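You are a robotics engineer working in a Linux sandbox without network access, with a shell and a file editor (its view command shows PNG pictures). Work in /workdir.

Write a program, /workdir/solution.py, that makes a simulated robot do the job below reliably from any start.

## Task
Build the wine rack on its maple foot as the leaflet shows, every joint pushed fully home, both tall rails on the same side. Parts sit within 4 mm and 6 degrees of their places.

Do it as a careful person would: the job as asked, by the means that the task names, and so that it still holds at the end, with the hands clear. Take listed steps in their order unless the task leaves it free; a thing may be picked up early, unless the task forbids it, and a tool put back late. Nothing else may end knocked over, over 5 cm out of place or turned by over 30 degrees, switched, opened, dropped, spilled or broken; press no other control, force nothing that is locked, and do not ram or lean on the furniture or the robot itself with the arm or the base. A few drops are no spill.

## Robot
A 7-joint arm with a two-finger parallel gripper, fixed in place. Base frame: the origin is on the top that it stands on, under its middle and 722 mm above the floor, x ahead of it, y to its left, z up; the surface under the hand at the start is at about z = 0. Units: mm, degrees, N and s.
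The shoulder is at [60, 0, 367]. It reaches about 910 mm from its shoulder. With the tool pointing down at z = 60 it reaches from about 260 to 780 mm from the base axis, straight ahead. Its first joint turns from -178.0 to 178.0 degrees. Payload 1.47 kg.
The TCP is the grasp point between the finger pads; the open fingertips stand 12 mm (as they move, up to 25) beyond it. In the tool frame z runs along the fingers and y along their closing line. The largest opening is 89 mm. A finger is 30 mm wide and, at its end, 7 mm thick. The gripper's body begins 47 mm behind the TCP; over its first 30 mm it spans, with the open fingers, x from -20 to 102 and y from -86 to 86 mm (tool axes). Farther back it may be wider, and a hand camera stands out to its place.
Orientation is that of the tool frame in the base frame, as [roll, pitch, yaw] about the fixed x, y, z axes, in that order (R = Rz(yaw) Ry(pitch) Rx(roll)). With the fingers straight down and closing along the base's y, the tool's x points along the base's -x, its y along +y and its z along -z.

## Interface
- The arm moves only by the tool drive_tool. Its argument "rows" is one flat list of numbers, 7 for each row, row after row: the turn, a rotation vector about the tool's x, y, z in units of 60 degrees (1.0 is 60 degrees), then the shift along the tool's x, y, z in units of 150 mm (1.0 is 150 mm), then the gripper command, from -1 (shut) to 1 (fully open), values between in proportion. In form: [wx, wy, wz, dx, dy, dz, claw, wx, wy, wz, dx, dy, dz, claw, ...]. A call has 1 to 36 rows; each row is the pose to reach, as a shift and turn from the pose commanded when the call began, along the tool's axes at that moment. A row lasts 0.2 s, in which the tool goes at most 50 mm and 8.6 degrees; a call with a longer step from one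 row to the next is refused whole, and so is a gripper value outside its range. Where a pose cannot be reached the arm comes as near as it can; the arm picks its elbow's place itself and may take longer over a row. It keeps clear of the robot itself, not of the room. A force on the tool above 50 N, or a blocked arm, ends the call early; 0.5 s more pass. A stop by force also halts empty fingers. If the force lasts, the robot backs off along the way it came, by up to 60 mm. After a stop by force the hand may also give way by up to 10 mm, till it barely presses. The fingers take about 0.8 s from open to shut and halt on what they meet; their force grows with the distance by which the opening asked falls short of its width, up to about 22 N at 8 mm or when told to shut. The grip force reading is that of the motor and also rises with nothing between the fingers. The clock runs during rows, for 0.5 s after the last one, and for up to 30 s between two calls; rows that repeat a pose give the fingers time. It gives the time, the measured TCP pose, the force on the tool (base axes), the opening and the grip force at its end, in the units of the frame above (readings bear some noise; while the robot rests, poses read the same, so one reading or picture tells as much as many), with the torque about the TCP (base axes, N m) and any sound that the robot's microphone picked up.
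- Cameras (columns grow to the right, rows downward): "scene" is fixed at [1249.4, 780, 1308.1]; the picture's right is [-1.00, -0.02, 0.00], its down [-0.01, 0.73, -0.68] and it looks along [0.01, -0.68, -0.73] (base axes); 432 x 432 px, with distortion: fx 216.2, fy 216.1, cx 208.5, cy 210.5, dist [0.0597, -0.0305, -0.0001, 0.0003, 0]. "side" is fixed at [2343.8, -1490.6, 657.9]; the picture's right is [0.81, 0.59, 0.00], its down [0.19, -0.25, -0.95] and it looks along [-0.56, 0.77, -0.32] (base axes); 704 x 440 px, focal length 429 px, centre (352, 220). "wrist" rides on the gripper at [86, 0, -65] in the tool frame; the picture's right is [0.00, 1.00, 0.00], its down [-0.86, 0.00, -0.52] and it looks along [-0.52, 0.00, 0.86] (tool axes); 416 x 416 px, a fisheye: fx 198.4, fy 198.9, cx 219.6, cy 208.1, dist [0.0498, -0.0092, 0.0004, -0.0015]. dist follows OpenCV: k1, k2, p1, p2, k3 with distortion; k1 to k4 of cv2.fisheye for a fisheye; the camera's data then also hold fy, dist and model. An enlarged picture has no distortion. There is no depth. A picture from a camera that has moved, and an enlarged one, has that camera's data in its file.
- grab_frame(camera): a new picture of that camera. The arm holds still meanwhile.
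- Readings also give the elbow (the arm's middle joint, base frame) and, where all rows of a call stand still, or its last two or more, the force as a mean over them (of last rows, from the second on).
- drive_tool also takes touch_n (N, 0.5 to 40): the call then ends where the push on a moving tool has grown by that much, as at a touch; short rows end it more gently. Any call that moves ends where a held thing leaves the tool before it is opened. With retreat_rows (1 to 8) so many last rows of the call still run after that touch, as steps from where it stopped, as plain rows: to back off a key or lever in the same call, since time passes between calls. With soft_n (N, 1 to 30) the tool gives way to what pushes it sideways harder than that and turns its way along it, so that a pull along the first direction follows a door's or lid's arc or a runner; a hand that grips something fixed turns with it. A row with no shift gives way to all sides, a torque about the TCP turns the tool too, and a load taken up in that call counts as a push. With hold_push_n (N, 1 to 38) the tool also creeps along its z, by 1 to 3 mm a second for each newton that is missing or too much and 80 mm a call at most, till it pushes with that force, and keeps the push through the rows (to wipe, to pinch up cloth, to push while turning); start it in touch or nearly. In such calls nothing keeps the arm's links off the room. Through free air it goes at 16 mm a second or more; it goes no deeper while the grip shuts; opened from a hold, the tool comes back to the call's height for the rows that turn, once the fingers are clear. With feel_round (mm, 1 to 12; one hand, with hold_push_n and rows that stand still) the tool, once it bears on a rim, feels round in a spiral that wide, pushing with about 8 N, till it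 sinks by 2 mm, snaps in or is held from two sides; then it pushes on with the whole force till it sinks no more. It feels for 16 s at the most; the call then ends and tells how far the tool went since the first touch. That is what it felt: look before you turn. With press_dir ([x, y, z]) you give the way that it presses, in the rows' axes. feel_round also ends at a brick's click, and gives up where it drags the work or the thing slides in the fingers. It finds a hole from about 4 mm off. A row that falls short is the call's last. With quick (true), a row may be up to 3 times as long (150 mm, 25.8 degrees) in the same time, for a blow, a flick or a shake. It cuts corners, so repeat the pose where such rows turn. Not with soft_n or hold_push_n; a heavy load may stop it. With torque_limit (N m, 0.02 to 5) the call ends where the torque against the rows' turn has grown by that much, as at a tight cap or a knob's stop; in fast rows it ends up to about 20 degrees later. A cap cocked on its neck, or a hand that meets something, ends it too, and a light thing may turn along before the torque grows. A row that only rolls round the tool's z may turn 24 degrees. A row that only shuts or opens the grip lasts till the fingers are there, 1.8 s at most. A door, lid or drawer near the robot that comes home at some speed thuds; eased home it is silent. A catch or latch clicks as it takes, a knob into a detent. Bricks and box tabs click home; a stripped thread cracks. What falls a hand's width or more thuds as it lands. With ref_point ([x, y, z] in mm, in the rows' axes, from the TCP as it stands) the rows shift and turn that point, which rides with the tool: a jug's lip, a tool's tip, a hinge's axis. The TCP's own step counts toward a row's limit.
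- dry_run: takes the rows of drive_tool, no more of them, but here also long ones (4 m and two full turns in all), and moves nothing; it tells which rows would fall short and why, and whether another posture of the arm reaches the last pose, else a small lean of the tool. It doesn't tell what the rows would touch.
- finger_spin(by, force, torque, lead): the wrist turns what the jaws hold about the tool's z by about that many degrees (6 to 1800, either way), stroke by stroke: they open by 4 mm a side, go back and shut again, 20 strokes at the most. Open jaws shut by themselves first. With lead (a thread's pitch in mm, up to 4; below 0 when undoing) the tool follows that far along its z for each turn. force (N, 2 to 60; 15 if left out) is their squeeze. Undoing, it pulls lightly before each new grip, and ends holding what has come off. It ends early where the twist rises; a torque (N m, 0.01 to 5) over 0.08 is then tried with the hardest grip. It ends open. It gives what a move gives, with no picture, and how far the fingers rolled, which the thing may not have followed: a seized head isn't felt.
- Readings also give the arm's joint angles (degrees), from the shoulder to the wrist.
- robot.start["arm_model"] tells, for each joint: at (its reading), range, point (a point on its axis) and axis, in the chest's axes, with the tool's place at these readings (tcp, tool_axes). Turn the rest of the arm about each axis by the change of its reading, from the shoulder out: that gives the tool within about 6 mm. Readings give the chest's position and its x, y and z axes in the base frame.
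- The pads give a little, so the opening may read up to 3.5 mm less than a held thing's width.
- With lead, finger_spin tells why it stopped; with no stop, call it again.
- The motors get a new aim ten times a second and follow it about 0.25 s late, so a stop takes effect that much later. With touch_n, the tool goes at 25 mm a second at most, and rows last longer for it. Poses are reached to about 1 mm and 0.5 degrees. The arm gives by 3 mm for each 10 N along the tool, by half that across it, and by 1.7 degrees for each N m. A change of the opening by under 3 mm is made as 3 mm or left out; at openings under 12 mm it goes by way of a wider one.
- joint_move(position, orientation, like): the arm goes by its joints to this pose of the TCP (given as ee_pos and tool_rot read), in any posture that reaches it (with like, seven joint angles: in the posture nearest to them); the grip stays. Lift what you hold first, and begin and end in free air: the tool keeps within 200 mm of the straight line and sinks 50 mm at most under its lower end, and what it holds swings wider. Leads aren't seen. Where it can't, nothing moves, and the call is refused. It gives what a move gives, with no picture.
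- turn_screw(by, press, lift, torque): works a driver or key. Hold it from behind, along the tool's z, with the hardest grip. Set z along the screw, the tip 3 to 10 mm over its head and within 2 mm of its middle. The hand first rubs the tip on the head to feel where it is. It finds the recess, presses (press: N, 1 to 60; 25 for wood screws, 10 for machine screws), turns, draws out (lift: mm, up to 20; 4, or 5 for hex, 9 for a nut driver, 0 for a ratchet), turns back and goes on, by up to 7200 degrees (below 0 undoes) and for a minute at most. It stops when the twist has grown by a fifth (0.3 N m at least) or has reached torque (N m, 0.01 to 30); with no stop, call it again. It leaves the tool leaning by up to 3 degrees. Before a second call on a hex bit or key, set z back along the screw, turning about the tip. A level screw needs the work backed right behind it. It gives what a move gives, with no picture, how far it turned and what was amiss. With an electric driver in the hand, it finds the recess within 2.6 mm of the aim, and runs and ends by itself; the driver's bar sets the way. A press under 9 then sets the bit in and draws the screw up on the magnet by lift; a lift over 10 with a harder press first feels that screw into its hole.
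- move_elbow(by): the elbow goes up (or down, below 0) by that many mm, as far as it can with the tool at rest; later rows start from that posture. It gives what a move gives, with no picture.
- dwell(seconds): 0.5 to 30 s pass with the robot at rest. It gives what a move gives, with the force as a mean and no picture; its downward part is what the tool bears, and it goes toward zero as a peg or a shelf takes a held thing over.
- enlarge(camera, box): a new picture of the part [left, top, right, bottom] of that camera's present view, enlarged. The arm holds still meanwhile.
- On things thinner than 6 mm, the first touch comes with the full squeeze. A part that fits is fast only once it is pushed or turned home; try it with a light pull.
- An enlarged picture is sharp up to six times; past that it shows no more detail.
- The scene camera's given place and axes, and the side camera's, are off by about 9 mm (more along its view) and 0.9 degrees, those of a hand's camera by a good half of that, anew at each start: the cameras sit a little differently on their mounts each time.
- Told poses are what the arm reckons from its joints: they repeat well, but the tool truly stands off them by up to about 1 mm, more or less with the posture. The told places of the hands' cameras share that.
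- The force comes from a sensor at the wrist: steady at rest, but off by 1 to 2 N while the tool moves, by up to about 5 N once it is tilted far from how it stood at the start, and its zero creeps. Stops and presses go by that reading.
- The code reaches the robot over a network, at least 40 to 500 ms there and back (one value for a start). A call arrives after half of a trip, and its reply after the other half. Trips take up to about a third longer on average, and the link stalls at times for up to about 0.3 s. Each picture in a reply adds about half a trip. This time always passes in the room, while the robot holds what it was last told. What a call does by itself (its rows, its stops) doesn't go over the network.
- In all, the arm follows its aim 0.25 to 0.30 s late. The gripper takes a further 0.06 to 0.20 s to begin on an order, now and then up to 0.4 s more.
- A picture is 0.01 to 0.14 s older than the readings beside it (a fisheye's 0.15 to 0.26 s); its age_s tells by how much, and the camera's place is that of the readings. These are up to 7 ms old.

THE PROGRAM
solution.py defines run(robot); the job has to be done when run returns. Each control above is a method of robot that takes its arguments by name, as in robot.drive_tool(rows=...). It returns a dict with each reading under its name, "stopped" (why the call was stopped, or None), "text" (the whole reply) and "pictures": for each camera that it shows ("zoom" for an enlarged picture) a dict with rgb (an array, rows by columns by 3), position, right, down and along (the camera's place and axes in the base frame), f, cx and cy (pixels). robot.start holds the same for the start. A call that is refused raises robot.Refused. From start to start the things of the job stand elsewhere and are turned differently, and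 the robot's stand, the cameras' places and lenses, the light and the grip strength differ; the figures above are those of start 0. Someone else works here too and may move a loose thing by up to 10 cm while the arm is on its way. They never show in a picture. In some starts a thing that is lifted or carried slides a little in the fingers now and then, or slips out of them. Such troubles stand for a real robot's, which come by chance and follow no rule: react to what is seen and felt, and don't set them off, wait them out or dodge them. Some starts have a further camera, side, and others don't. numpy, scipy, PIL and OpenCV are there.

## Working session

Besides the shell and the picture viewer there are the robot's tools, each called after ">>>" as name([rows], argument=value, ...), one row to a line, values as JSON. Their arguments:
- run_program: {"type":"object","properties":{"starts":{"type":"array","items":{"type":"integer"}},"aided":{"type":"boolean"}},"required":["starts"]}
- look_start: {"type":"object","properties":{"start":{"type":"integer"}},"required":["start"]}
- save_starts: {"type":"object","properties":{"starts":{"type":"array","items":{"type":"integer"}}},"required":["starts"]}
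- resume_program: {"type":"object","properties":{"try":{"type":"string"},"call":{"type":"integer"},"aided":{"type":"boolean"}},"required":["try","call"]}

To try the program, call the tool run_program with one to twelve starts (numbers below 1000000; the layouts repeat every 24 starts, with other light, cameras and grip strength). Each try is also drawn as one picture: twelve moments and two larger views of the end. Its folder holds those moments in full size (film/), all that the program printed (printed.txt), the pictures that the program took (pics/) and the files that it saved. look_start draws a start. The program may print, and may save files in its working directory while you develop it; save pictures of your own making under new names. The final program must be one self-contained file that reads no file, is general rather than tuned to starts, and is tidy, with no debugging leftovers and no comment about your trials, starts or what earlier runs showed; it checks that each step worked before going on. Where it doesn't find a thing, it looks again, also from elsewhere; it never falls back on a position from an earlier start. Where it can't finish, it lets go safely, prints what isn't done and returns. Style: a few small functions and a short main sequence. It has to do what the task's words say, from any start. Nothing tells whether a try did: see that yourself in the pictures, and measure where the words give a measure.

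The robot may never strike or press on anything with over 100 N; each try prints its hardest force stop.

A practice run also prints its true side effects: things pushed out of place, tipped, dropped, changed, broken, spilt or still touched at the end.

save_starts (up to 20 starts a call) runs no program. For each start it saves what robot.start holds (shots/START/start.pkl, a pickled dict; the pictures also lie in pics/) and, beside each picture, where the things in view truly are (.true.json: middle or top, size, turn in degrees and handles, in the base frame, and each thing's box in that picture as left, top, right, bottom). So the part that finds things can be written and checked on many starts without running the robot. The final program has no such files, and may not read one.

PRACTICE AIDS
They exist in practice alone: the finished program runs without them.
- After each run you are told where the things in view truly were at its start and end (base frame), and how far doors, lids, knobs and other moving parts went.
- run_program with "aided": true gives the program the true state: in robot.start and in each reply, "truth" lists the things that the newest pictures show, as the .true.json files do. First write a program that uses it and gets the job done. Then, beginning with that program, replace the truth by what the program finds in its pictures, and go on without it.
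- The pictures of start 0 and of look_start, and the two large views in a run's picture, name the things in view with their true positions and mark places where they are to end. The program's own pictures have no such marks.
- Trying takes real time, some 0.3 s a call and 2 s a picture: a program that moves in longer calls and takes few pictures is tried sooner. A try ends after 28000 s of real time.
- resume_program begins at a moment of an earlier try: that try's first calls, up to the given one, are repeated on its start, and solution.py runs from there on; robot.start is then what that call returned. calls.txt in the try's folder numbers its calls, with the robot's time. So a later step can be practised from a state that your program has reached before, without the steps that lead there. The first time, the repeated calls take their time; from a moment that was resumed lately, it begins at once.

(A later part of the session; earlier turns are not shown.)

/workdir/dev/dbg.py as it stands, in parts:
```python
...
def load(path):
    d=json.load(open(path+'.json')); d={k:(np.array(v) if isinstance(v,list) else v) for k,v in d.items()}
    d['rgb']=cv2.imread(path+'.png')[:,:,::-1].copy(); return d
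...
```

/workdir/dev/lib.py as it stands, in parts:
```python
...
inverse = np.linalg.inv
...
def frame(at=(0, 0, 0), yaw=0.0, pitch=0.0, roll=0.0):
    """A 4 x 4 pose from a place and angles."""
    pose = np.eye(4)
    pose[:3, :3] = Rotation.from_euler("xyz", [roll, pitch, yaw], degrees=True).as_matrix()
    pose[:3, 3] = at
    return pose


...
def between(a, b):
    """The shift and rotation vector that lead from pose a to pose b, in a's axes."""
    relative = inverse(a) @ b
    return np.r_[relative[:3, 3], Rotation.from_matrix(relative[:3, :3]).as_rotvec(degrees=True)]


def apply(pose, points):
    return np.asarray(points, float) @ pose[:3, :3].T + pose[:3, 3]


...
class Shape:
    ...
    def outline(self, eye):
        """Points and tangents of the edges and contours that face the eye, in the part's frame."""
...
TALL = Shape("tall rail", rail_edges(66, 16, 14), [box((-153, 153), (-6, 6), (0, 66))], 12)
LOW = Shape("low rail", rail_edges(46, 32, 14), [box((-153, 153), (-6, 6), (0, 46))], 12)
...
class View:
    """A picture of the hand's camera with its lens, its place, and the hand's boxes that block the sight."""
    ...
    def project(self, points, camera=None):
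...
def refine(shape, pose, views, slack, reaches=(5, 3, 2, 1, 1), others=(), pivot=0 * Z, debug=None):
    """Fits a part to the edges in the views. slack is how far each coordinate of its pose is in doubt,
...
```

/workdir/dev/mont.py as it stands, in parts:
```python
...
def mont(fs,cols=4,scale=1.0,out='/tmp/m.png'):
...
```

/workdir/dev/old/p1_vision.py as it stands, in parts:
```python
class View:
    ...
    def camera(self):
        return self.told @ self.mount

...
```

```bash
cd /workdir; cat dev/p2_shapes.py dev/p3_vision.py
```

```text
# ---------------------------------------------------------------- the parts
# A part's origin is the middle of its underside, x runs along it and z is up.
# An edge is a set of rows: point, tangent, and the normals of the two faces that meet there.

def spaced(a, b, gap=3.0):
    count = max(1, round(length(b - a) / gap))
    return a + np.outer((np.arange(count) + 0.5) / count, b - a)


def edge_rows(points, tangent, face, other):
    return np.stack(np.broadcast_arrays(points, tangent, face, other), 1)


def moved_edges(pose, edges):
    turned = edges @ pose[:3, :3].T
    turned[:, 0] += pose[:3, 3]
    return turned


def slab_edges(profile, thickness):
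    """The edges of a board that is cut to a profile in x and z."""
    corners = np.array([[x, 0, z] for x, z in profile], float)
    runs = unit(np.diff(corners, axis=0))
    faces, half, rows = np.cross(runs, Y), Y * thickness / 2, []
    for i, (run, face) in enumerate(zip(runs, faces)):
        rows += [edge_rows(spaced(corners[i], corners[i + 1]) + side * half, run, face, side * Y) for side in (-1, 1)]
        if i and faces[i - 1] @ face < 0.85:
            rows.append(edge_rows(spaced(corners[i] - 0.8 * half, corners[i] + 0.8 * half, 1.5), Y, faces[i - 1], face))
    return np.concatenate(rows)


def rim_edges(centre, radius, face, wall):
    """A level circle between a flat face and a round wall, whose normal is given as outward and upward."""
    angles = np.radians(np.arange(0, 360, 15))
    out = np.c_[np.cos(angles), np.sin(angles), 0 * angles]
    return edge_rows(centre + radius * out, np.cross(Z, out), face, out * wall[0] + Z * wall[1])


def lathe_bands(*profiles):
    """Radius, height and normal along the profiles of a turned part."""
    rows = []
    for corners in map(np.array, profiles):
        for a, b in zip(corners, corners[1:]):
            rows += [[*point, *unit(b - a)[::-1] * [1, -1]] for point in spaced(a, b, 1.5)]
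    return np.array(rows)


def rail_edges(height, half, depth):
    radius = (half ** 2 + depth ** 2) / (2 * depth)
    angles = np.linspace(-1, 1, 13) * np.arcsin(half / radius)
    top = [(x + radius * np.sin(a), height - depth + radius * (1 - np.cos(a))) for x in (-84, 0, 84) for a in angles]
    return slab_edges([(-153, 3), (-153, height - 8), (-145, height), *top, (145, height), (153, height - 8), (153, 3)], 12)


def bar_edges():
    lands = ((-110, -66.5), (-53.5, 53.5), (66.5, 110))
    tops = np.concatenate([slab_edges([(a, 25.9), (a, 26), (b, 26), (b, 25.9)], 24) for a, b in lands])
    return np.concatenate([tops[tops[:, 0, 2] == 26]] + [rim_edges([x, 0, 26], 5.5, Z, (0, 1)) for x in (-93, 93)])


class Shape:
    """Edges and contours to see a part by, boxes to keep clear of, and the width that it is gripped by."""

    def __init__(self, name, edges, boxes, width, bands=None):
        self.name, self.edges, self.boxes, self.width, self.bands = name, edges, boxes, width, bands
        self.skin = skin(boxes, 8)
        self.height = self.skin[:, 2].max()

    def outline(self, eye):
        """Points and tangents of the edges and contours that face the eye, in the part's frame."""
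        facing = np.einsum("nij,nj->ni", self.edges[:, 2:], unit(eye - self.edges[:, 0]))
        seen = (facing.max(1) > 0.12) & ((facing.min(1) > 0.1) | (facing.min(1) < 0.02))
        points, tangents = self.edges[seen, 0], self.edges[seen, 1]
        if self.bands is None:
            return points, tangents
        radius, z, out, up = self.bands.T
        cosine = (radius - up * (eye[2] - z) / out) / max(length(eye[:2]), 1e-3)
        keep = np.abs(cosine) < 0.98
        for side in (-1, 1):
            angle = np.arctan2(eye[1], eye[0]) + side * np.arccos(cosine[keep])
            radial = np.c_[np.cos(angle), np.sin(angle), 0 * angle]
            contour = radial * radius[keep, None] + np.outer(z[keep], Z)
            normal = radial * out[keep, None] + np.outer(up[keep], Z)
            points, tangents = np.r_[points, contour], np.r_[tangents, unit(np.cross(normal, eye - contour))]
        return points, tangents


RAIL_X, POST_X, BAR_Y, STOREY = 60, 93, 130, 120
TALL = Shape("tall rail", rail_edges(66, 16, 14), [box((-153, 153), (-6, 6), (0, 66))], 12)
LOW = Shape("low rail", rail_edges(46, 32, 14), [box((-153, 153), (-6, 6), (0, 46))], 12)
RUNNER = Shape("runner", bar_edges(), [box((-110, 110), (-12, 12), (0, 26))], 24)
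FOOT = Shape("foot", np.concatenate([moved_edges(frame(y * Y), RUNNER.edges) for y in (-BAR_Y, BAR_Y)]),
             [box((-110, 110), (y - 12, y + 12), (0, 26)) for y in (-BAR_Y, BAR_Y)] + [box((-25, 25), (-118, 118), (0, 14))], 0)
POST = Shape("post", np.concatenate([rim_edges(16 * Z, 10, -Z, (1, 0)), rim_edges(110 * Z, 10, Z, (1, 0)),
                                     rim_edges(150 * Z, 3, Z, (0.83, 0.55))]),
             [box((-11, 11), (-11, 11), (16, 110)), box((-5, 5), (-5, 5), (0, 150))], 10,
             lathe_bands([(10, 16), (11.5, 63), (10, 110)], [(5, 122), (5, 147)]))
FINIAL = Shape("finial", rim_edges(0 * Z, 12, -Z, (1, 0)), [box((-12, 12), (-12, 12), (0, 30))], 24,
               lathe_bands([(12, 0)] + [(12 * np.cos(a), 14 + 16 * np.sin(a)) for a in np.radians(range(0, 90, 8))]))


class Part:
    def __init__(self, shape, pose):
        self.shape, self.pose, self.fitted = shape, pose, False

    @property
    def boxes(self):
        return moved_boxes(self.pose, self.shape.boxes)

    @property
    def middle(self):
        return apply(self.pose, Z * self.shape.height / 2)

    @property
    def upright(self):
        return self.pose[2, 2] > 0.9


# ---------------------------------------------------------------- seeing

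class View:
    """A picture of the hand's camera with its lens, its place, and the hand's boxes that block the sight."""

    def __init__(self, picture, mount=np.eye(4), blockers=()):
        self.image = cv2.GaussianBlur(picture["rgb"].astype(np.float32), (0, 0), 0.7)
        axes = np.transpose([picture["right"], picture["down"], picture["along"]])
        told = np.eye(4)
        told[:3, :3], told[:3, 3] = Rotation.from_matrix(axes).as_matrix(), picture["position"]
        self.camera = told @ mount
        self.focal = np.array([picture["f"], picture.get("fy", picture["f"])])
        self.centre = np.array([picture["cx"], picture["cy"]]) - 0.5
        self.fisheye = picture["dist"] if picture.get("model") == "fisheye" else None
        self.blockers = list(blockers)

    def project(self, points, camera=None):
        camera = self.camera if camera is None else camera
        local = (points - camera[:3, 3]) @ camera[:3, :3]
        if self.fisheye is None:
            scale = 1 / np.maximum(local[..., 2], 1e-3)
        else:
            radius = np.maximum(np.hypot(local[..., 0], local[..., 1]), 1e-6)
            angle = np.minimum(np.arctan2(radius, local[..., 2]), 1.6)
            scale = angle * np.polyval([*self.fisheye[::-1], 1], angle ** 2) / radius
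        return local[..., :2] * scale[..., None] * self.focal + self.centre

    def shows(self, points, others=()):
        eye, pixels = self.camera[:3, 3], self.project(points)
        seen = ((pixels > 3) & (pixels < np.array(self.image.shape[1::-1]) - 4)).all(-1)
        seen &= unit(points - eye) @ self.camera[:3, 2] > 0.48
        seen[seen] = ~hidden(eye, points[seen], [*self.blockers, *others])
        return seen

    def sample(self, pixels):
        grid = pixels.astype(np.float32)
        return cv2.remap(self.image, grid[..., 0], grid[..., 1], cv2.INTER_LINEAR)


class Eye:
    """The hand's camera; mount is how it truly sits, relative to its told place."""

    def __init__(self, hand):
        self.hand, self.mount = hand, np.eye(4)
        self.lens = self.wide()
        self.place = inverse(hand.pose) @ self.lens.camera

    def view(self, picture):
        hand = finger_boxes(round(self.hand.width)) + PALM[:2]
        return View(picture, self.mount, moved_boxes(self.hand.pose, hand))

    def wide(self):
        self.hand.state = self.hand.robot.dwell(seconds=0.5)
        return self.view(self.hand.robot.grab_frame(camera="wrist")["pictures"]["wrist"])

    def close(self, points):
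        """An enlarged picture round the points."""
        pixels = self.lens.project(np.asarray(points), self.hand.pose @ self.place @ self.mount).clip(0, 416)
        low, high = pixels.min(0), pixels.max(0)
        half = np.clip((high - low).max() / 2 + 8, 35, 130)
        centre = np.clip((low + high) / 2, half, 416 - half)
        window = [int(v) for v in (*(centre - half), *(centre + half))]
        return self.view(self.hand.robot.enlarge(camera="wrist", box=window)["pictures"]["zoom"])


def match_edges(view, points, tangents, reach):
    """For each model point the best edge across it: pixel, normal, pixels per mm, and whether there is one."""
    pixels = view.project(points)
    along = unit(view.project(points + 0.1 * tangents) - pixels)
    normal = along[:, ::-1] * [1, -1]
    across = unit(np.cross(tangents, points - view.camera[:3, 3]))
    scale = length(view.project(points + across) - pixels, axis=1)
    window = np.maximum(reach * scale, 2.0)[:, None]
    offsets = np.arange(-np.ceil(window.max()) - 2, np.ceil(window.max()) + 2.1, 0.5)
    line = pixels[:, None] + offsets[:, None] * normal[:, None]
    colours = sum(view.sample(line + k * along[:, None]) for k in (-2, -1, 0, 1, 2)) / 5
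    slope = length(colours[:, 4:] - colours[:, :-4], axis=2) / 2 / np.sqrt((colours[:, 2:-2].mean(2) + 20) / 120)
    offsets = offsets[2:-2]
    peak = (slope[:, 1:-1] >= slope[:, :-2]) & (slope[:, 1:-1] > slope[:, 2:])
    nearness = np.clip(1 - 0.7 * (offsets[1:-1] / window) ** 2, 0, 1) * (np.abs(offsets[1:-1]) <= window)
    merit = peak * np.sqrt(slope[:, 1:-1]) * nearness
    rows, best = np.arange(len(points)), merit.argmax(1) + 1
    left, top, right = (slope[rows, best + k] for k in (-1, 0, 1))
    offset = offsets[best] + 0.25 * (left - right) / np.minimum(left - 2 * top + right, -1e-6)
    found = (merit.max(1) > 0) & (top > 2.5)
    return pixels + np.where(found, offset, 0)[:, None] * normal, normal, scale, found


def refine(shape, pose, views, slack, reaches=(5, 3, 2, 1, 1), others=(), pivot=0 * Z, debug=None):
    """Fits a part to the edges in the views. slack is how far each coordinate of its pose is in doubt,
    turning about pivot. Gives the pose and the share of its edges that are where they should be."""
    prior, step = np.array(slack, float), np.zeros(6)
    free, centred, back = np.flatnonzero(prior), pose @ frame(pivot), frame(-np.asarray(pivot))

    def misses(trial):
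        part = centred @ nudge(trial) @ back
        return np.concatenate([((view.project(apply(part, points)) - pixels) * normal).sum(1) / size
                               for view, points, pixels, normal, size, _ in matches])

    for reach in reaches:
        matches = []
        for view in views:
            points, tangents = shape.outline(apply(inverse(pose), view.camera[:3, 3]))
            seen = view.shows(apply(pose, points), others)
            if seen.sum() > 3:
                matches.append((view, points[seen],
                                *match_edges(view, apply(pose, points[seen]), tangents[seen] @ pose[:3, :3].T, reach)))
        if not matches:
            return pose, 0.0
        scale, found = (np.concatenate([match[k] for match in matches]) for k in (4, 5))
        spread, miss = np.maximum(0.3 * reach, 0.6 / scale), misses(step)
        slopes = np.transpose([(misses(step + 0.01 * np.eye(6)[k]) - miss) / 0.01 for k in free])
        for _ in range(4):
            weight = found / (1 + (miss / spread) ** 2) ** 2 / spread ** 2 / 4
            change = np.linalg.solve(slopes.T * weight @ slopes + np.diag(prior[free] ** -2),
                                     -slopes.T @ (weight * miss) - step[free] * prior[free] ** -2)
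            step[free] += change
            miss = miss + slopes @ change
        pose = centred @ nudge(step) @ back
    good = found & (np.abs(miss) < np.maximum(0.6, 1.2 / scale))
    if debug is not None: debug.update(matches=matches, miss=miss, good=good, pose=pose)  # DEBUG
    return pose, float(good.sum() / (len(good) + 3))


def ground_grid(centre, half, height, cell):
    steps = np.arange(-half, half + 1, cell)
    x, y = np.meshgrid(centre[0] + steps, centre[1] + steps)
    return np.dstack([x, y, np.full_like(x, height)])


def edge_field(view, grid):
    """The directions of the edges in a view, laid onto a level grid, as doubled angles."""
    image = cv2.GaussianBlur(view.sample(view.project(grid)), (0, 0), 0.6)
    gx, gy = (cv2.Sobel(image, cv2.CV_32F, k, 1 - k) / 8 for k in (1, 0))
    xx, yy, xy = (gx * gx).sum(2), (gy * gy).sum(2), (gx * gy).sum(2)
    field = np.dstack([xx - yy, 2 * xy]) / (xx + yy + 0.6 * (image.mean(2) + 20))[..., None]
    return cv2.GaussianBlur(field * view.shows(grid)[..., None], (0, 0), 0.7).astype(np.float32)


def top_candidates(shape, view, centre, half, base, count, cell=2.5):
    """Upright poses on a level base, near centre, at which the shape's top edges fit the view best."""
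    edges, yaws = shape.edges[shape.edges[:, 0, 2] > shape.height - 0.2], np.arange(0, 180, 2.0)
    pad = int(length(edges[:, 0, :2], axis=1).max() / cell) + 2
    grid = ground_grid(centre, half + pad * cell, base + shape.height, cell)
    field, scores = edge_field(view, grid), []
    for yaw in yaws:
        turned = moved_edges(frame(yaw=yaw), edges)
        cells = np.round(turned[:, 0, :2] / cell).astype(int) + pad
        angle = 2 * np.arctan2(turned[:, 1, 1], turned[:, 1, 0])
        stencil = np.zeros((2 * pad + 1, 2 * pad + 1, 2), np.float32)
        np.add.at(stencil, (cells[:, 1], cells[:, 0]), -np.c_[np.cos(angle), np.sin(angle)] / len(edges))
        scores.append(cv2.matchTemplate(field, stencil, cv2.TM_CCORR))
    score, turn, found = np.max(scores, 0), np.argmax(scores, 0), []
    for _ in range(count):
        row, column = np.unravel_index(score.argmax(), score.shape)
        found.append((frame([*grid[row + pad, column + pad, :2], base], yaws[turn[row, column]]), float(score[row, column])))
        cv2.circle(score, (int(column), int(row)), 3, -1, -1)
    return found
```

```bash
cd /workdir; cat dev/p4_bench.py dev/p9_debug.py dev/e5.py dev/dbg.py dev/mont.py
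```

```text
# ---------------------------------------------------------------- the bench, and getting about over it

BOARD_TOP = 12
BOARD = box((-130, 190), (-400, 400), (-BOARD_TOP, 0))  # these three are in the frame of the foot
BEHIND_BOARD = [box((-500, -175), (-340, 130), (-12, 100)), box((-500, -240), (-340, 230), (-12, 260))]
UNSEEN = Shape("unseen things", FOOT.edges, [box((-130, 190), (-400, 400), (0, 165))], 0)
TABLE = box((-1500, 1500), (-1500, 1500), (-50, 0))


class Trouble(Exception):
    """A step did not go as it should."""


class Bench:
    """The robot, and what it knows of the things in front of it."""

    def __init__(self, robot):
        self.hand = Hand(robot)
        self.eye = Eye(self.hand)
        self.foot, self.site, self.parts, self.fixtures = None, None, [], STAND + [TABLE]
        self.held, self.in_hand = None, None

    def set_site(self, foot):
        self.foot, self.site = Part(FOOT, foot), foot
        self.foot.fitted = True
        self.parts = [self.foot, Part(UNSEEN, foot)]
        self.fixtures = STAND + [TABLE] + moved_boxes(foot, [BOARD] + BEHIND_BOARD)
        self.hand.arm.front = foot[:3, 0]

    def floor(self, at):
        """The height of the board or the table at a place."""
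        return BOARD_TOP * (clearance(apply(inverse(self.site), [[*at[:2], BOARD_TOP]]), [BOARD]) < 0.5)

    def others(self, *skipped):
        return [b for part in self.parts if part not in (self.held, *skipped) and part.shape is not UNSEEN for b in part.boxes]

    def obstacles(self, *skipped):
        return self.fixtures + [b for part in self.parts if part not in (self.held, *skipped) for b in part.boxes]

    def loose(self, *shapes):
        return [part for part in self.parts if part.shape in shapes and not part.fitted]

    def leg_is_clear(self, start, end, ends):
        """Whether the hand and its load stay clear on a move by the joints, more widely away from the route's ends."""
        points = np.r_[BODY_SKIN, finger_skin(round(self.hand.width))]
        if self.held:
            points = np.r_[points, apply(self.in_hand, self.held.shape.skin)]
        obstacles = self.obstacles()
        for share in np.linspace(0, 1, int(np.abs(end - start).max() / 3) + 4)[1:]:
            tool = self.hand.arm.chain(start + share * (end - start))[2]
            margin = min(22, 2 + 0.15 * length(ends - tool[:3, 3], axis=1).min())
            if clearance(apply(tool, points), obstacles) < margin:
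                return False
        return True

    def route(self, goal):
        """Poses and postures that lead to the goal: straight there, or by way of higher places."""
        arm, here = self.hand.arm, self.hand.pose
        last, ends = arm.posture(goal), np.array([here[:3, 3], goal[:3, 3]])
        if last is None:
            return None
        for level, shift in product((0, 150, 220, 290, 360), (0, 60, 140)):
            stops = []
            for pose in (here, goal):
                out = (pose[:3, 3] - arm.shoulder) * [1, 1, 0]
                step = unit(out) * np.clip(500 - length(out), -shift, shift) + Z * max(level - pose[2, 3], 0)
                if length(step) > 10 and (joints := arm.posture(shifted(pose, step))) is not None:
                    stops.append((shifted(pose, step), joints))
            stops.append((goal, last))
            postures = [self.hand.joints] + [joints for _, joints in stops]
            if all(self.leg_is_clear(a, b, ends) for a, b in zip(postures, postures[1:])):
                return stops
        return None

    def travel(self, *goals):
        """Goes to the first of the goals that there is a clear way to."""
        stops = next(filter(None, map(self.route, goals)), None)
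        if not stops:
            raise Trouble("there is no clear way")
        for pose, joints in stops:
            if not self.hand.swing(pose, joints):
                raise Trouble("the arm was stopped on its way")

    def viewpoints(self, target, distance, turns=(0, 45, -45, 90, -90), pitches=(16, 0, -16, -32)):
        """Tool poses from which the camera has the target in free view."""
        bearing = heading(target - self.hand.arm.shoulder)
        for pitch, turn in product(pitches, turns):
            pose = downward([0, 0, 0], bearing + turn, pitch)
            yield shifted(pose, target - apply(pose, self.eye.place[:3, 3] + distance * unit(np.array([-0.28, 0, 1]))))


def find_foot(bench):
    """Looks round from where the hand is, turning only the wrist. The foot's x points away from the robot."""
    hand, first = bench.hand, bench.hand.joints
    for spin in (0, 80, 160, 240):
        joints = first - np.r_[np.zeros(6), np.sign(first[6]) * spin]
        if spin:
            hand.swing(hand.aim @ frame(yaw=joints[6] - hand.joints[6]), joints)
        view = bench.eye.wide()
        for pose, score in top_candidates(FOOT, view, view.camera[:3, 3], 480, BOARD_TOP, 2):
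            pose, support = refine(FOOT, pose, [view], [8, 8, 5, 0, 0, 3])
            log("foot", spin, pose[:3, 3], score, support)  # DEBUG
            if score > 0.4 and support > 0.8:
                ahead = np.sign((pose[:3, 3] - hand.arm.shoulder) @ pose[:3, 0])
                return frame([*pose[:2, 3], BOARD_TOP], heading(ahead * pose[:3, 0]))
    raise Trouble("the foot is not to be seen")


def unfold(hand):
    """Raises the hand, stands the upper arm up, and there turns the first and third joints into line."""
    now, front = hand.joints, heading(hand.arm.front)
    for joints in (now + [0, 0, 0, -15, 0, 15, 0], [now[0], 0, front - now[0], 103, 0, 77, now[6]], [front, 12, 0, 103, 0, 65, 0]):
        if not hand.take_posture(np.array(joints)):
            raise Trouble("the arm was stopped while it unfolded")
        log("unfold", hand.joints)  # DEBUG


def calibrate(bench):
    """Finds how the camera sits on the hand, and the foot's exact place, from several views of the foot."""
    guess, eye, sightings = bench.foot.pose, bench.eye, []
    for turn, x, y in ((-80, 40, 0), (0, 0, -60), (80, 60, -20), (0, 60, 40)):
        yaw = heading(guess[:3, 3] - bench.hand.arm.shoulder) + turn
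        bench.travel(*(downward(apply(guess, [x + out, y, 205]), yaw) for out in (0, 40, 80)))
        view = eye.wide()
        pose = top_candidates(FOOT, view, guess[:3, 3], 30, BOARD_TOP, 1)[0][0]
        pose = refine(FOOT, frame(pose[:3, 3], heading(pose[:3, 0] * np.sign(pose[:3, 0] @ guess[:3, 0]))), [view], [8, 8, 8, 1, 1, 2])[0]
        views = [eye.close(apply(pose, [[-115, y, 26], [115, y, 26]])) for y in (-BAR_Y, BAR_Y)]
        pose, support = refine(FOOT, pose, views, [3, 3, 3, 1, 1, 1], (2, 1, 1))
        log("sighting", between(guess, pose), support)  # DEBUG
        if support > 0.7:
            sightings.append((view.camera, inverse(view.camera) @ pose))
    if len(sightings) < 3:
        raise Trouble("the foot could not be measured")

    def foot(x):
        return guess @ frame([x[6], x[7], 0], x[8])

    def misfit(x):
        gaps = [between(foot(x), camera @ nudge(x[:6]) @ seen) * [1, 1, 1, 2, 2, 4] for camera, seen in sightings]
        return np.r_[np.ravel(gaps), x[:3] / 20, x[3:6] / 3]
    fit = least_squares(misfit, np.zeros(9))
    log("mount", fit.x[:6], "foot", foot(fit.x)[:3, 3], heading(foot(fit.x)[:3, 0]), "worst", np.abs(fit.fun).max())  # DEBUG
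    eye.mount = nudge(fit.x[:6])
    bench.set_site(foot(fit.x))


np.set_printoptions(precision=2, suppress=True, linewidth=220)  # DEBUG
def log(*a):  # DEBUG
    with open("log.txt", "a") as f: print(*[round(x, 2) if isinstance(x, float) else x for x in a], file=f)  # DEBUG
def run(robot):
    import pickle
    bench=Bench(robot); bench.set_site(find_foot(bench)); unfold(bench.hand); calibrate(bench)
    views=[]
    for x,y in ((30,-280),(30,-100),(100,100),(100,280),(-60,200),(60,380),(-120,330)):
        bench.travel(*bench.viewpoints(apply(bench.site,[x,y,0]),340)); v=bench.eye.wide(); log(x,y,bench.hand.pose[:3,3],bench.hand.joints)
        views.append(v)
        if y==-280: views.append(bench.eye.close(apply(bench.site,[[-130,-251,46],[190,-251,46]])))
    pickle.dump(dict(foot=bench.site,views=[v.__dict__ for v in views]),open('survey.pkl','wb'))
import json,glob,cv2,numpy as np
def load(path):
    d=json.load(open(path+'.json')); d={k:(np.array(v) if isinstance(v,list) else v) for k,v in d.items()}
    d['rgb']=cv2.imread(path+'.png')[:,:,::-1].copy(); return d
def pics(run): return [f[:-4] for f in sorted(glob.glob(f'/workdir/runs/{run}*/pics/*.png'))]
def show(d,apply,k=2,cols=3,out='/tmp/m.png'):
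    from mont import mont
    ims=[];i=0
    for v,p,q,n,sc,found,*_ in d['matches']:
        im=cv2.resize(np.ascontiguousarray(v.rgb[:,:,::-1]),None,fx=k,fy=k,interpolation=cv2.INTER_CUBIC)
        uv=v.project(apply(d['pose'],p))
        for a,b in zip(uv,q):
            c=(0,255,0) if d['good'][i] else (0,0,255); i+=1
            cv2.circle(im,tuple(int(round(((x+.5)*k-.5)*16)) for x in a),16,c,-1,shift=4)
        ims.append(im)
    mont(ims,min(cols,len(ims)),k*0.7,out)
def truth(s):
    seen={}
    for f in glob.glob(f'/workdir/shots/{s%24}/pics/*.true.json'):
        for t in json.load(open(f))['things']: seen[(t['name'],tuple(t['centre']))]=t
    return list(seen.values())
def board(s):
    T=truth(s); posts=[t for t in T if 'post' in t['name']]; yaw=posts[0]['yaw']; a=np.radians(yaw-90)
    R=np.array([[np.cos(a),-np.sin(a)],[np.sin(a),np.cos(a)]])
    return np.mean([t['centre'][:2] for t in posts],0)-R@np.array([0,368]),yaw-90,R
import cv2,glob,numpy as np,sys
def mont(fs,cols=4,scale=1.0,out='/tmp/m.png'):
    ims=[]
    for f in fs:
        im=cv2.imread(f) if isinstance(f,str) else f
        s=416*scale/max(im.shape[:2]); im=cv2.resize(im,None,fx=s,fy=s,interpolation=cv2.INTER_CUBIC)
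        n=int(416*scale); c=np.zeros((n,n,3),np.uint8); c[:im.shape[0],:im.shape[1]]=im[:n,:n]
        if isinstance(f,str): cv2.putText(c,f.split('/')[-1][:-4],(3,14),0,0.5,(0,255,255),1)
        ims.append(c)
    while len(ims)%cols: ims.append(np.zeros_like(ims[0]))
    cv2.imwrite(out,np.vstack([np.hstack(ims[i:i+cols]) for i in range(0,len(ims),cols)]))
if __name__=='__main__':
    fs=[f for f in sorted(glob.glob(sys.argv[1]+'/pics/*.png')) if '/000_' not in f]
    a,b=(int(sys.argv[2]),int(sys.argv[3])) if len(sys.argv)>3 else (0,99)
    print(len(fs)); mont(fs[a:b],int(sys.argv[4]) if len(sys.argv)>4 else 4,float(sys.argv[5]) if len(sys.argv)>5 else 1)
```

View /workdir/start0/pics/000_scene.png

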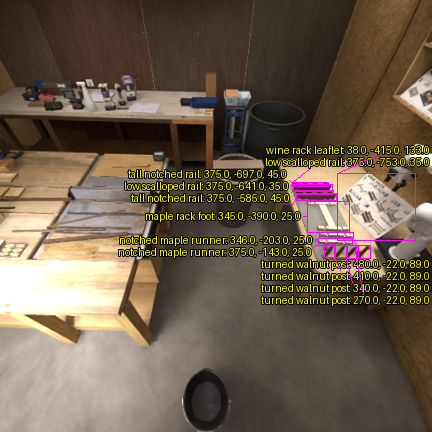

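>>> run_program(starts=[0,1,8,19])

```text
start 0: the program ran to its end; ended at 73 s after 49 calls; force stops 0; side effects: none; picture: runs/018_start0/film.png
truly, at the start (base frame, mm): tall notched rail middle [375.0, -585.0, 45.0], turned 180.0 degrees; low scalloped rail middle [375.0, -641.0, 35.0], turned 180.0 degrees; notched maple runner middle [346.0, -203.0, 25.0], turned -91.0 degrees; tall notched rail middle [375.0, -697.0, 45.0], turned 180.0 degrees; low scalloped rail middle [375.0, -753.0, 35.0], turned 180.0 degrees; notched maple runner middle [375.0, -143.0, 25.0], turned 90.0 degrees; turned walnut post middle [480.0, -22.0, 89.0], turned 90.0 degrees; red finial middle [249.0, -63.0, 27.0], turned 15.0 degrees; turned walnut post middle [410.0, -22.0, 89.0], turned 90.0 degrees; red finial middle [526.0, -158.0, 27.0], turned -174.0 degrees; turned walnut post middle [340.0, -22.0, 89.0], turned 90.0 degrees; turned walnut post middle [270.0, -22.0, 89.0], turned 90.0 degrees; red finial middle [156.0, -116.0, 12.0], turned 25.0 degrees; wine rack leaflet middle [38.0, -415.0, 133.0], turned 107.0 degrees; maple rack foot middle [345.0, -390.0, 25.0], turned 90.0 degrees
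truly, at the end (base frame, mm): tall notched rail middle [375.0, -585.0, 45.0], turned 180.0 degrees; low scalloped rail middle [375.0, -641.0, 35.0], turned 180.0 degrees; notched maple runner middle [346.0, -203.0, 25.0], turned -91.0 degrees; tall notched rail middle [375.0, -697.0, 45.0], turned 180.0 degrees; low scalloped rail middle [375.0, -753.0, 35.0], turned 180.0 degrees; notched maple runner middle [375.0, -143.0, 25.0], turned 90.0 degrees; turned walnut post middle [480.0, -22.0, 89.0], turned 90.0 degrees; red finial middle [249.0, -63.0, 27.0], turned 15.0 degrees; turned walnut post middle [410.0, -22.0, 89.0], turned 90.0 degrees; turned walnut post middle [340.0, -22.0, 89.0], turned 90.0 degrees; red finial middle [455.0, -85.0, 27.0], turned 143.0 degrees; turned walnut post middle [270.0, -22.0, 89.0], turned 90.0 degrees; red finial middle [156.0, -116.0, 12.0], turned 25.0 degrees; maple rack foot middle [345.0, -390.0, 25.0], turned 90.0 degrees; wine rack parts board middle [375.0, -390.0, 15.0], turned 90.0 degrees

start 1: the program ran to its end; ended at 66 s after 49 calls; force stops 0; side effects: none; picture: runs/018_start1/film.png
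truly, at the start (base frame, mm): tall notched rail middle [679.0, -148.0, 45.0], turned -135.0 degrees; low scalloped rail middle [755.0, -185.0, 35.0], turned -135.0 degrees; notched maple runner middle [587.0, 159.0, 25.0], turned -143.0 degrees; tall notched rail middle [758.0, -228.0, 45.0], turned -135.0 degrees; low scalloped rail middle [798.0, -267.0, 35.0], turned -135.0 degrees; notched maple runner middle [365.0, 99.0, 25.0], turned 125.0 degrees; turned walnut post middle [355.0, 324.0, 89.0], turned 135.0 degrees; red finial middle [440.0, 287.0, 27.0], turned 121.0 degrees; turned walnut post middle [305.0, 274.0, 89.0], turned 135.0 degrees; red finial middle [247.0, 153.0, 27.0], turned 56.0 degrees; turned walnut post middle [256.0, 225.0, 89.0], turned 135.0 degrees; red finial middle [300.0, 180.0, 27.0], turned 135.0 degrees; turned walnut post middle [206.0, 175.0, 89.0], turned 135.0 degrees; red finial middle [274.0, 105.0, 27.0], turned 53.0 degrees; maple rack foot middle [520.0, -32.0, 25.0], turned 135.0 degrees; wine rack parts board middle [541.0, -11.0, 15.0], turned 135.0 degrees
truly, at the end (base frame, mm): tall notched rail middle [679.0, -148.0, 45.0], turned -135.0 degrees; low scalloped rail middle [755.0, -185.0, 35.0], turned -135.0 degrees; notched maple runner middle [587.0, 159.0, 25.0], turned -143.0 degrees; tall notched rail middle [758.0, -228.0, 45.0], turned -135.0 degrees; low scalloped rail middle [798.0, -267.0, 35.0], turned -135.0 degrees; notched maple runner middle [365.0, 99.0, 25.0], turned 125.0 degrees; turned walnut post middle [355.0, 324.0, 89.0], turned 135.0 degrees; red finial middle [440.0, 287.0, 27.0], turned 121.0 degrees; turned walnut post middle [305.0, 274.0, 89.0], turned 135.0 degrees;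 red finial middle [247.0, 153.0, 27.0], turned 56.0 degrees; turned walnut post middle [256.0, 225.0, 89.0], turned 135.0 degrees; red finial middle [300.0, 180.0, 27.0], turned 135.0 degrees; turned walnut post middle [206.0, 175.0, 89.0], turned 135.0 degrees; red finial middle [274.0, 105.0, 27.0], turned 53.0 degrees; maple rack foot middle [520.0, -32.0, 25.0], turned 135.0 degrees; wine rack parts board middle [541.0, -11.0, 15.0], turned 135.0 degrees

start 8: the program ran to its end; ended at 52 s after 49 calls; force stops 0; side effects: none; picture: runs/018_start8/film.png
truly, at the start (base frame, mm): tall notched rail middle [375.0, -585.0, 45.0], turned 180.0 degrees; low scalloped rail middle [372.0, -670.0, 35.0], turned 0.0 degrees; notched maple runner middle [375.0, -200.0, 25.0], turned 90.0 degrees; tall notched rail middle [375.0, -697.0, 45.0], turned 180.0 degrees; low scalloped rail middle [375.0, -753.0, 35.0], turned -180.0 degrees; notched maple runner middle [446.0, -95.0, 25.0], turned -85.0 degrees; turned walnut post middle [480.0, -22.0, 89.0], turned 90.0 degrees; red finial middle [261.0, -97.0, 27.0], turned 147.0 degrees; turned walnut post middle [410.0, -22.0, 89.0], turned 90.0 degrees; red finial middle [515.0, -259.0, 27.0], turned -152.0 degrees; turned walnut post middle [340.0, -22.0, 89.0], turned 90.0 degrees; turned walnut post middle [270.0, -22.0, 89.0], turned 90.0 degrees; red finial middle [203.0, -99.0, 15.0], turned 104.0 degrees; wine rack leaflet middle [17.0, -475.0, 133.0], turned 90.0 degrees; maple rack foot middle [345.0, -390.0, 25.0], turned 90.0 degrees
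truly, at the end (base frame, mm): tall notched rail middle [375.0, -585.0, 45.0], turned 180.0 degrees; low scalloped rail middle [372.0, -670.0, 35.0], turned 0.0 degrees; notched maple runner middle [375.0, -200.0, 25.0], turned 90.0 degrees; tall notched rail middle [375.0, -697.0, 45.0], turned 180.0 degrees; low scalloped rail middle [375.0, -753.0, 35.0], turned -180.0 degrees; notched maple runner middle [446.0, -95.0, 25.0], turned -85.0 degrees; turned walnut post middle [480.0, -22.0, 89.0], turned 90.0 degrees; red finial middle [261.0, -97.0, 27.0], turned 147.0 degrees; turned walnut post middle [410.0, -22.0, 89.0], turned 90.0 degrees; red finial middle [515.0, -259.0, 27.0], turned -152.0 degrees; turned walnut post middle [340.0, -22.0, 89.0], turned 90.0 degrees; turned walnut post middle [270.0, -22.0, 89.0], turned 90.0 degrees; red finial middle [203.0, -99.0, 15.0], turned 104.0 degrees; maple rack foot middle [345.0, -390.0, 25.0], turned 90.0 degrees; wine rack parts board middle [375.0, -390.0, 15.0], turned 90.0 degrees

start 19: the program ran to its end; ended at 52 s after 49 calls; force stops 0; side effects: none; picture: runs/018_start19/film.png
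truly, at the start (base frame, mm): tall notched rail middle [375.0, -535.0, 45.0], turned 180.0 degrees; low scalloped rail middle [375.0, -591.0, 35.0], turned 180.0 degrees; notched maple runner middle [375.0, -150.0, 25.0], turned 90.0 degrees; tall notched rail middle [375.0, -647.0, 45.0], turned 180.0 degrees; low scalloped rail middle [375.0, -703.0, 35.0], turned 180.0 degrees; notched maple runner middle [554.0, -146.0, 13.0], turned 178.0 degrees; turned walnut post middle [480.0, 28.0, 89.0], turned 90.0 degrees; red finial middle [510.0, -323.0, 27.0], turned -134.0 degrees; turned walnut post middle [410.0, 28.0, 89.0], turned 90.0 degrees; red finial middle [266.0, -86.0, 27.0], turned 87.0 degrees; turned walnut post middle [340.0, 28.0, 89.0], turned 90.0 degrees; red finial middle [450.0, -64.0, 27.0], turned 40.0 degrees; turned walnut post middle [270.0, 28.0, 89.0], turned 90.0 degrees; red finial middle [459.0, -114.0, 27.0], turned 180.0 degrees; wine rack parts board middle [375.0, -340.0, 15.0], turned 90.0 degrees; maple rack foot middle [345.0, -340.0, 25.0], turned 90.0 degrees
truly, at the end (base frame, mm): tall notched rail middle [375.0, -535.0, 45.0], turned 180.0 degrees; low scalloped rail middle [375.0, -591.0, 35.0], turned 180.0 degrees; notched maple runner middle [375.0, -150.0, 25.0], turned 90.0 degrees; tall notched rail middle [375.0, -647.0, 45.0], turned 180.0 degrees; low scalloped rail middle [375.0, -703.0, 35.0], turned 180.0 degrees; notched maple runner middle [554.0, -146.0, 13.0], turned 178.0 degrees; turned walnut post middle [480.0, 28.0, 89.0], turned 90.0 degrees; red finial middle [510.0, -323.0, 27.0], turned -134.0 degrees; turned walnut post middle [410.0, 28.0, 89.0], turned 90.0 degrees; red finial middle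 [266.0, -86.0, 27.0], turned 87.0 degrees; turned walnut post middle [340.0, 28.0, 89.0], turned 90.0 degrees; red finial middle [450.0, -64.0, 27.0], turned 40.0 degrees; turned walnut post middle [270.0, 28.0, 89.0], turned 90.0 degrees; red finial middle [459.0, -114.0, 27.0], turned 180.0 degrees; maple rack foot middle [345.0, -340.0, 25.0], turned 90.0 degrees; wine rack parts board middle [375.0, -340.0, 15.0], turned 90.0 degrees
```

```bash
cd /workdir; for s in 0 1 8 19; do echo == $s; cat runs/018_start$s/log.txt; cat runs/018_start$s/printed.txt; done; ls runs/018_start0 runs/018_start0/pics | head -70
```

```text
== 0
foot 0 [ 345.69 -394.83   16.  ] 0.69 0.99
unfold [-137.3  -23.6   42.5  115.1   16.7   83.6   76.3]
unfold [-122.5    0.2  122.3  103.     0.    77.    74.7]
unfold [  0.1  12.   -0.3 102.9  -0.1  65.2   0. ]
sighting [ 1.64  2.57 -0.21  0.47 -0.51  0.01] 0.99
sighting [ 1.55  6.73  0.54  0.73  0.16 -0.01] 0.99
sighting [-2.88  7.14  0.19  0.02  0.49 -0.  ] 0.98
sighting [ 1.25  6.98 -0.06  0.54  0.13 -0.01] 0.99
mount [ 2.26  2.22  0.29  0.55  0.23 -0.06] foot [ 344.67 -390.49   12.  ] -0.02 worst 0.37
30 -280 [ 344.6 -609.4  266.4] [-63.6  31.3  -1.7  89.3   1.3  43.4  -0.8]
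30 -100 [ 387.9 -423.9  266.8] [-44.1  10.3  -4.3 117.8 -17.7  43.8  65.9]
100 100 [ 404.6 -344.9  267. ] [ -54.9    9.9    3.7  115.4   17.2   59.8 -113.3]
100 280 [ 518.8 -132.9  264.1] [-17.8  17.5   1.9 103.3  -0.5  75.1   0.2]
-60 200 [ 393.1 -283.9  232.9] [-39.4  26.1  -1.2  97.5   0.4  88.5  -0.5]
60 380 [482.  -14.5 263.7] [ -2.1   7.6   0.1 116.6  -0.1  71.9  -0.1]
-120 330 [ 359.6 -110.9  232.8] [-11.4   5.3  -8.9 126.7   0.5  80.   -0.7]
== 1
foot 0 [523.25 -30.12   9.69] 0.71 0.95
unfold [-95.9 -51.2  71.1 114.5  48.6  93.2 131.9]
unfold [-88.2  -0.4 132.3 102.7   0.3  77.3 130.5]
unfold [ 43.1  11.9   1.4 103.2  -0.6  64.8   0.4]
sighting [-5.09  7.68 -3.6   0.32  0.12 -0.02] 1.0
sighting [-10.18   3.    -3.24   0.17   0.4   -0.04] 0.99
sighting [-7.59 -2.85 -3.32 -0.28  0.19 -0.02] 0.98
sighting [-11.23   3.6   -2.73   0.04   0.41  -0.03] 0.99
mount [-2.89 -0.69 -4.92  0.31  0.09 -0.6 ] foot [518.22 -32.79  12.  ] 44.95 worst 0.26
30 -280 [ 672.2 -189.2  266. ] [-17.1  25.2  -0.1  98.8   0.   39.9  -0.1]
30 -100 [ 600.3 -149.6  266.5] [ -21.7   22.9    0.6   97.3   16.9   64.4 -110.7]
100 100 [535.   41.7 266.2] [  -1.9    8.1    0.4  117.8   18.    59.5 -114.6]
100 280 [454.2 279.8 264.2] [ 33.3  18.6   2.4 101.6  -0.7  75.7   0.3]
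-60 200 [474.2  99.5 233.4] [ 13.4  24.    0.2 100.5  -0.2  87.6  -0.1]
60 380 [341.5 337.  263.6] [ 48.1  10.6   2.1 112.7  -0.3  72.7   0.1]
-120 330 [310.8 208.  233.2] [ 41.7   6.2  -2.1 125.4   0.2  80.2  -0.3]
== 8
foot 0 [ 345.19 -394.37   11.  ] 0.54 0.99
unfold [-17.3  18.3 -77.2  91.2  19.   85.4  80. ]
unfold [ -9.9   0.1   9.8 102.8  -0.2  77.2  79.3]
unfold [ -1.7  12.2   1.7 102.6  -0.4  65.4   0.4]
sighting [ 3.34  2.61 -1.85 -0.26 -0.03 -0.02] 0.99
sighting [ 4.03  6.08 -2.07 -0.12 -0.31 -0.03] 0.99
sighting [ 0.65  6.98 -1.74  0.2  -0.28 -0.02] 0.99
sighting [ 3.93  5.93 -1.85 -0.21 -0.36 -0.01] 0.99
mount [ 1.96 -0.29 -1.75 -0.29  0.12  0.08] foot [ 346.85 -389.79   12.  ] -0.17 worst 0.25
30 -280 [ 347.7 -610.5  267.2] [-63.8  31.8  -1.3  88.3   1.1  44.   -0.8]
30 -100 [ 389.9 -425.5  267.1] [-45.6  10.7  -2.7 117.3 -18.   44.   66.2]
100 100 [ 407.5 -342.8  267.6] [ -52.    10.     1.   115.1   17.9   60.3 -113.7]
100 280 [ 523.5 -131.7  263.5] [-15.9  18.3   0.  102.2   0.   75.3  -0.3]
-60 200 [ 398.9 -282.9  231.7] [-39.4  26.8  -0.5  96.5   0.2  88.7  -0.1]
60 380 [487.2 -12.4 263.4] [ -2.2   8.5   0.5 115.5  -0.1  72.    0.1]
-120 330 [ 364.3 -108.   232.3] [-19.6   5.9   0.  126.    0.1  80.   -0.2]
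== 19
foot 0 [ 338.22 -341.95   10.11] 0.57 0.97
unfold [-99.  -52.1  71.  113.8  48.9  94.4 129.2]
unfold [-92.8   0.1  92.4 102.9   0.1  77.  127.8]
unfold [ -0.9  12.2   0.7 102.6  -0.2  65.3   0.3]
sighting [ 3.91 -3.16 -0.87  0.09  0.01  0.01] 1.0
sighting [10.44 -0.61 -1.13  0.17  0.16 -0.02] 0.98
sighting [ 8.69  5.89 -1.06 -0.12  0.12 -0.03] 0.97
sighting [ 9.94 -0.4  -0.83 -0.03  0.16 -0.  ] 0.99
mount [ 2.14  5.11  1.71  0.12  0.05 -0.25] foot [ 343.73 -340.33   12.  ] -0.07 worst 0.27
30 -280 [ 341.2 -559.2  266.9] [-63.5  22.5   0.1 102.8   0.3  38.7  -0.4]
30 -100 [ 318.5 -480.8  266.7] [ -67.9   20.2    0.3  101.2   17.2   63.3 -111.4]
100 100 [ 480.1 -182.1  266.2] [-15.    4.9  -1.9 121.7 -17.6  59.  115. ]
100 280 [519.4 -73.2 264.2] [ -9.3  15.2   0.3 106.4  -0.2  74.3   0. ]
-60 200 [ 404.7 -216.9  233.1] [-31.5  20.5  -0.7 105.8   0.1  85.8  -0.5]
60 380 [480.5  47.8 264. ] [  6.5   7.6   0.  116.5   0.   71.8   0. ]
-120 330 [367.5 -20.2 233.6] [  1.2   3.3  -4.9 129.1   0.1  79.7  -0.3]
runs/018_start0:
calls.txt
film
film.png
log.txt
pics
printed.txt
solution.py
survey.pkl

runs/018_start0/pics:
000_scene.json
000_scene.png
000_side.json
000_side.png
000_wrist.json
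000_wrist.png
002_wrist.json
002_wrist.png
004_wrist.json
004_wrist.png
013_wrist.json
013_wrist.png
014_zoom.json
014_zoom.png
015_zoom.json
015_zoom.png
019_wrist.json
019_wrist.png
020_zoom.json
020_zoom.png
021_zoom.json
021_zoom.png
025_wrist.json
025_wrist.png
026_zoom.json
026_zoom.png
027_zoom.json
027_zoom.png
031_wrist.json
031_wrist.png
032_zoom.json
032_zoom.png
033_zoom.json
033_zoom.png
037_wrist.json
037_wrist.png
038_zoom.json
038_zoom.png
041_wrist.json
041_wrist.png
046_wrist.json
046_wrist.png
050_wrist.json
050_wrist.png
053_wrist.json
053_wrist.png
057_wrist.json
057_wrist.png
061_wrist.json
061_wrist.png
```

```bash
cd /workdir; cat > /tmp/a.py <<'E'
import sys; sys.path.insert(0,'dev')
from mont import mont
import glob
fs=sorted(glob.glob(sys.argv[1]+'/pics/*.png'))[-8:]
mont(fs,4,1.0)
E
python3 /tmp/a.py runs/018_start0
```

```text
(no output)
```

View /tmp/m.png

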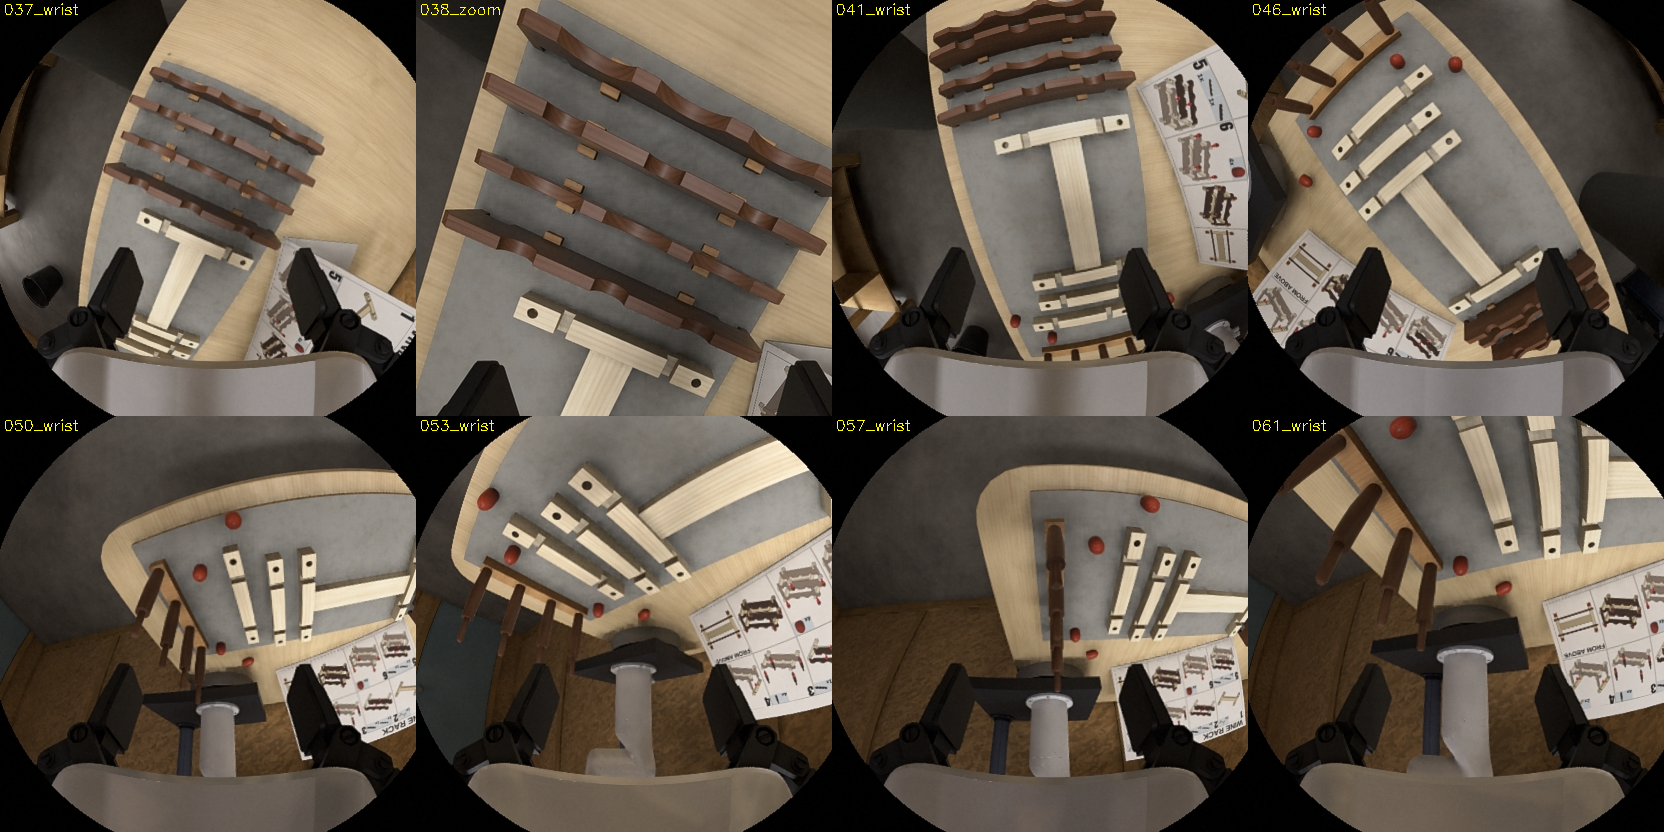

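```bash
cd /workdir; cat > dev/s1.py <<'E'
import sys,pickle,time; sys.path.insert(0,'dev')
from lib import *
import dbg
from mont import mont
def views_of(run):
    d=pickle.load(open(f'runs/{run}/survey.pkl','rb')); vs=[]
    for x in d['views']:
        v=View.__new__(View); v.__dict__.update(x); v.rgb=v.image.clip(0,255).astype(np.uint8); vs.append(v)
    return d['foot'],vs
if __name__=='__main__':
    site,vs=views_of('018_start0')
    v=vs[1]
    rgb=cv2.imread('runs/018_start0/pics/038_zoom.png')
    k=3; im=cv2.resize(rgb,None,fx=k,fy=k,interpolation=cv2.INTER_CUBIC)
    for sh,y in ((TALL,-195),(LOW,-251),(TALL,-307),(LOW,-363)):
        p,s=refine(sh,site@frame([30,y,0]),[vs[0],v,vs[2]],[5,5,0,0,0,2]); print(sh.name,between(site,p),s)
        pts,_=sh.outline(apply(inverse(p),v.camera[:3,3]))
        for a in v.project(apply(p,pts)): cv2.circle(im,tuple(int(round(((x+.5)*k-.5)*16)) for x in a),16,(0,255,0),-1,shift=4)
    cv2.imwrite('/tmp/m.png',im)
E
python3 dev/s1.py
```

```text
tall rail [  29.98 -194.55    0.      0.      0.      0.02] 0.9379760609357998
low rail [  29.76 -250.64    0.      0.      0.      0.02] 0.9170437405731523
tall rail [  29.77 -306.42    0.      0.      0.     -0.01] 0.9115323854660348
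low rail [  29.68 -362.3     0.      0.      0.     -0.02] 0.912826899128269
```

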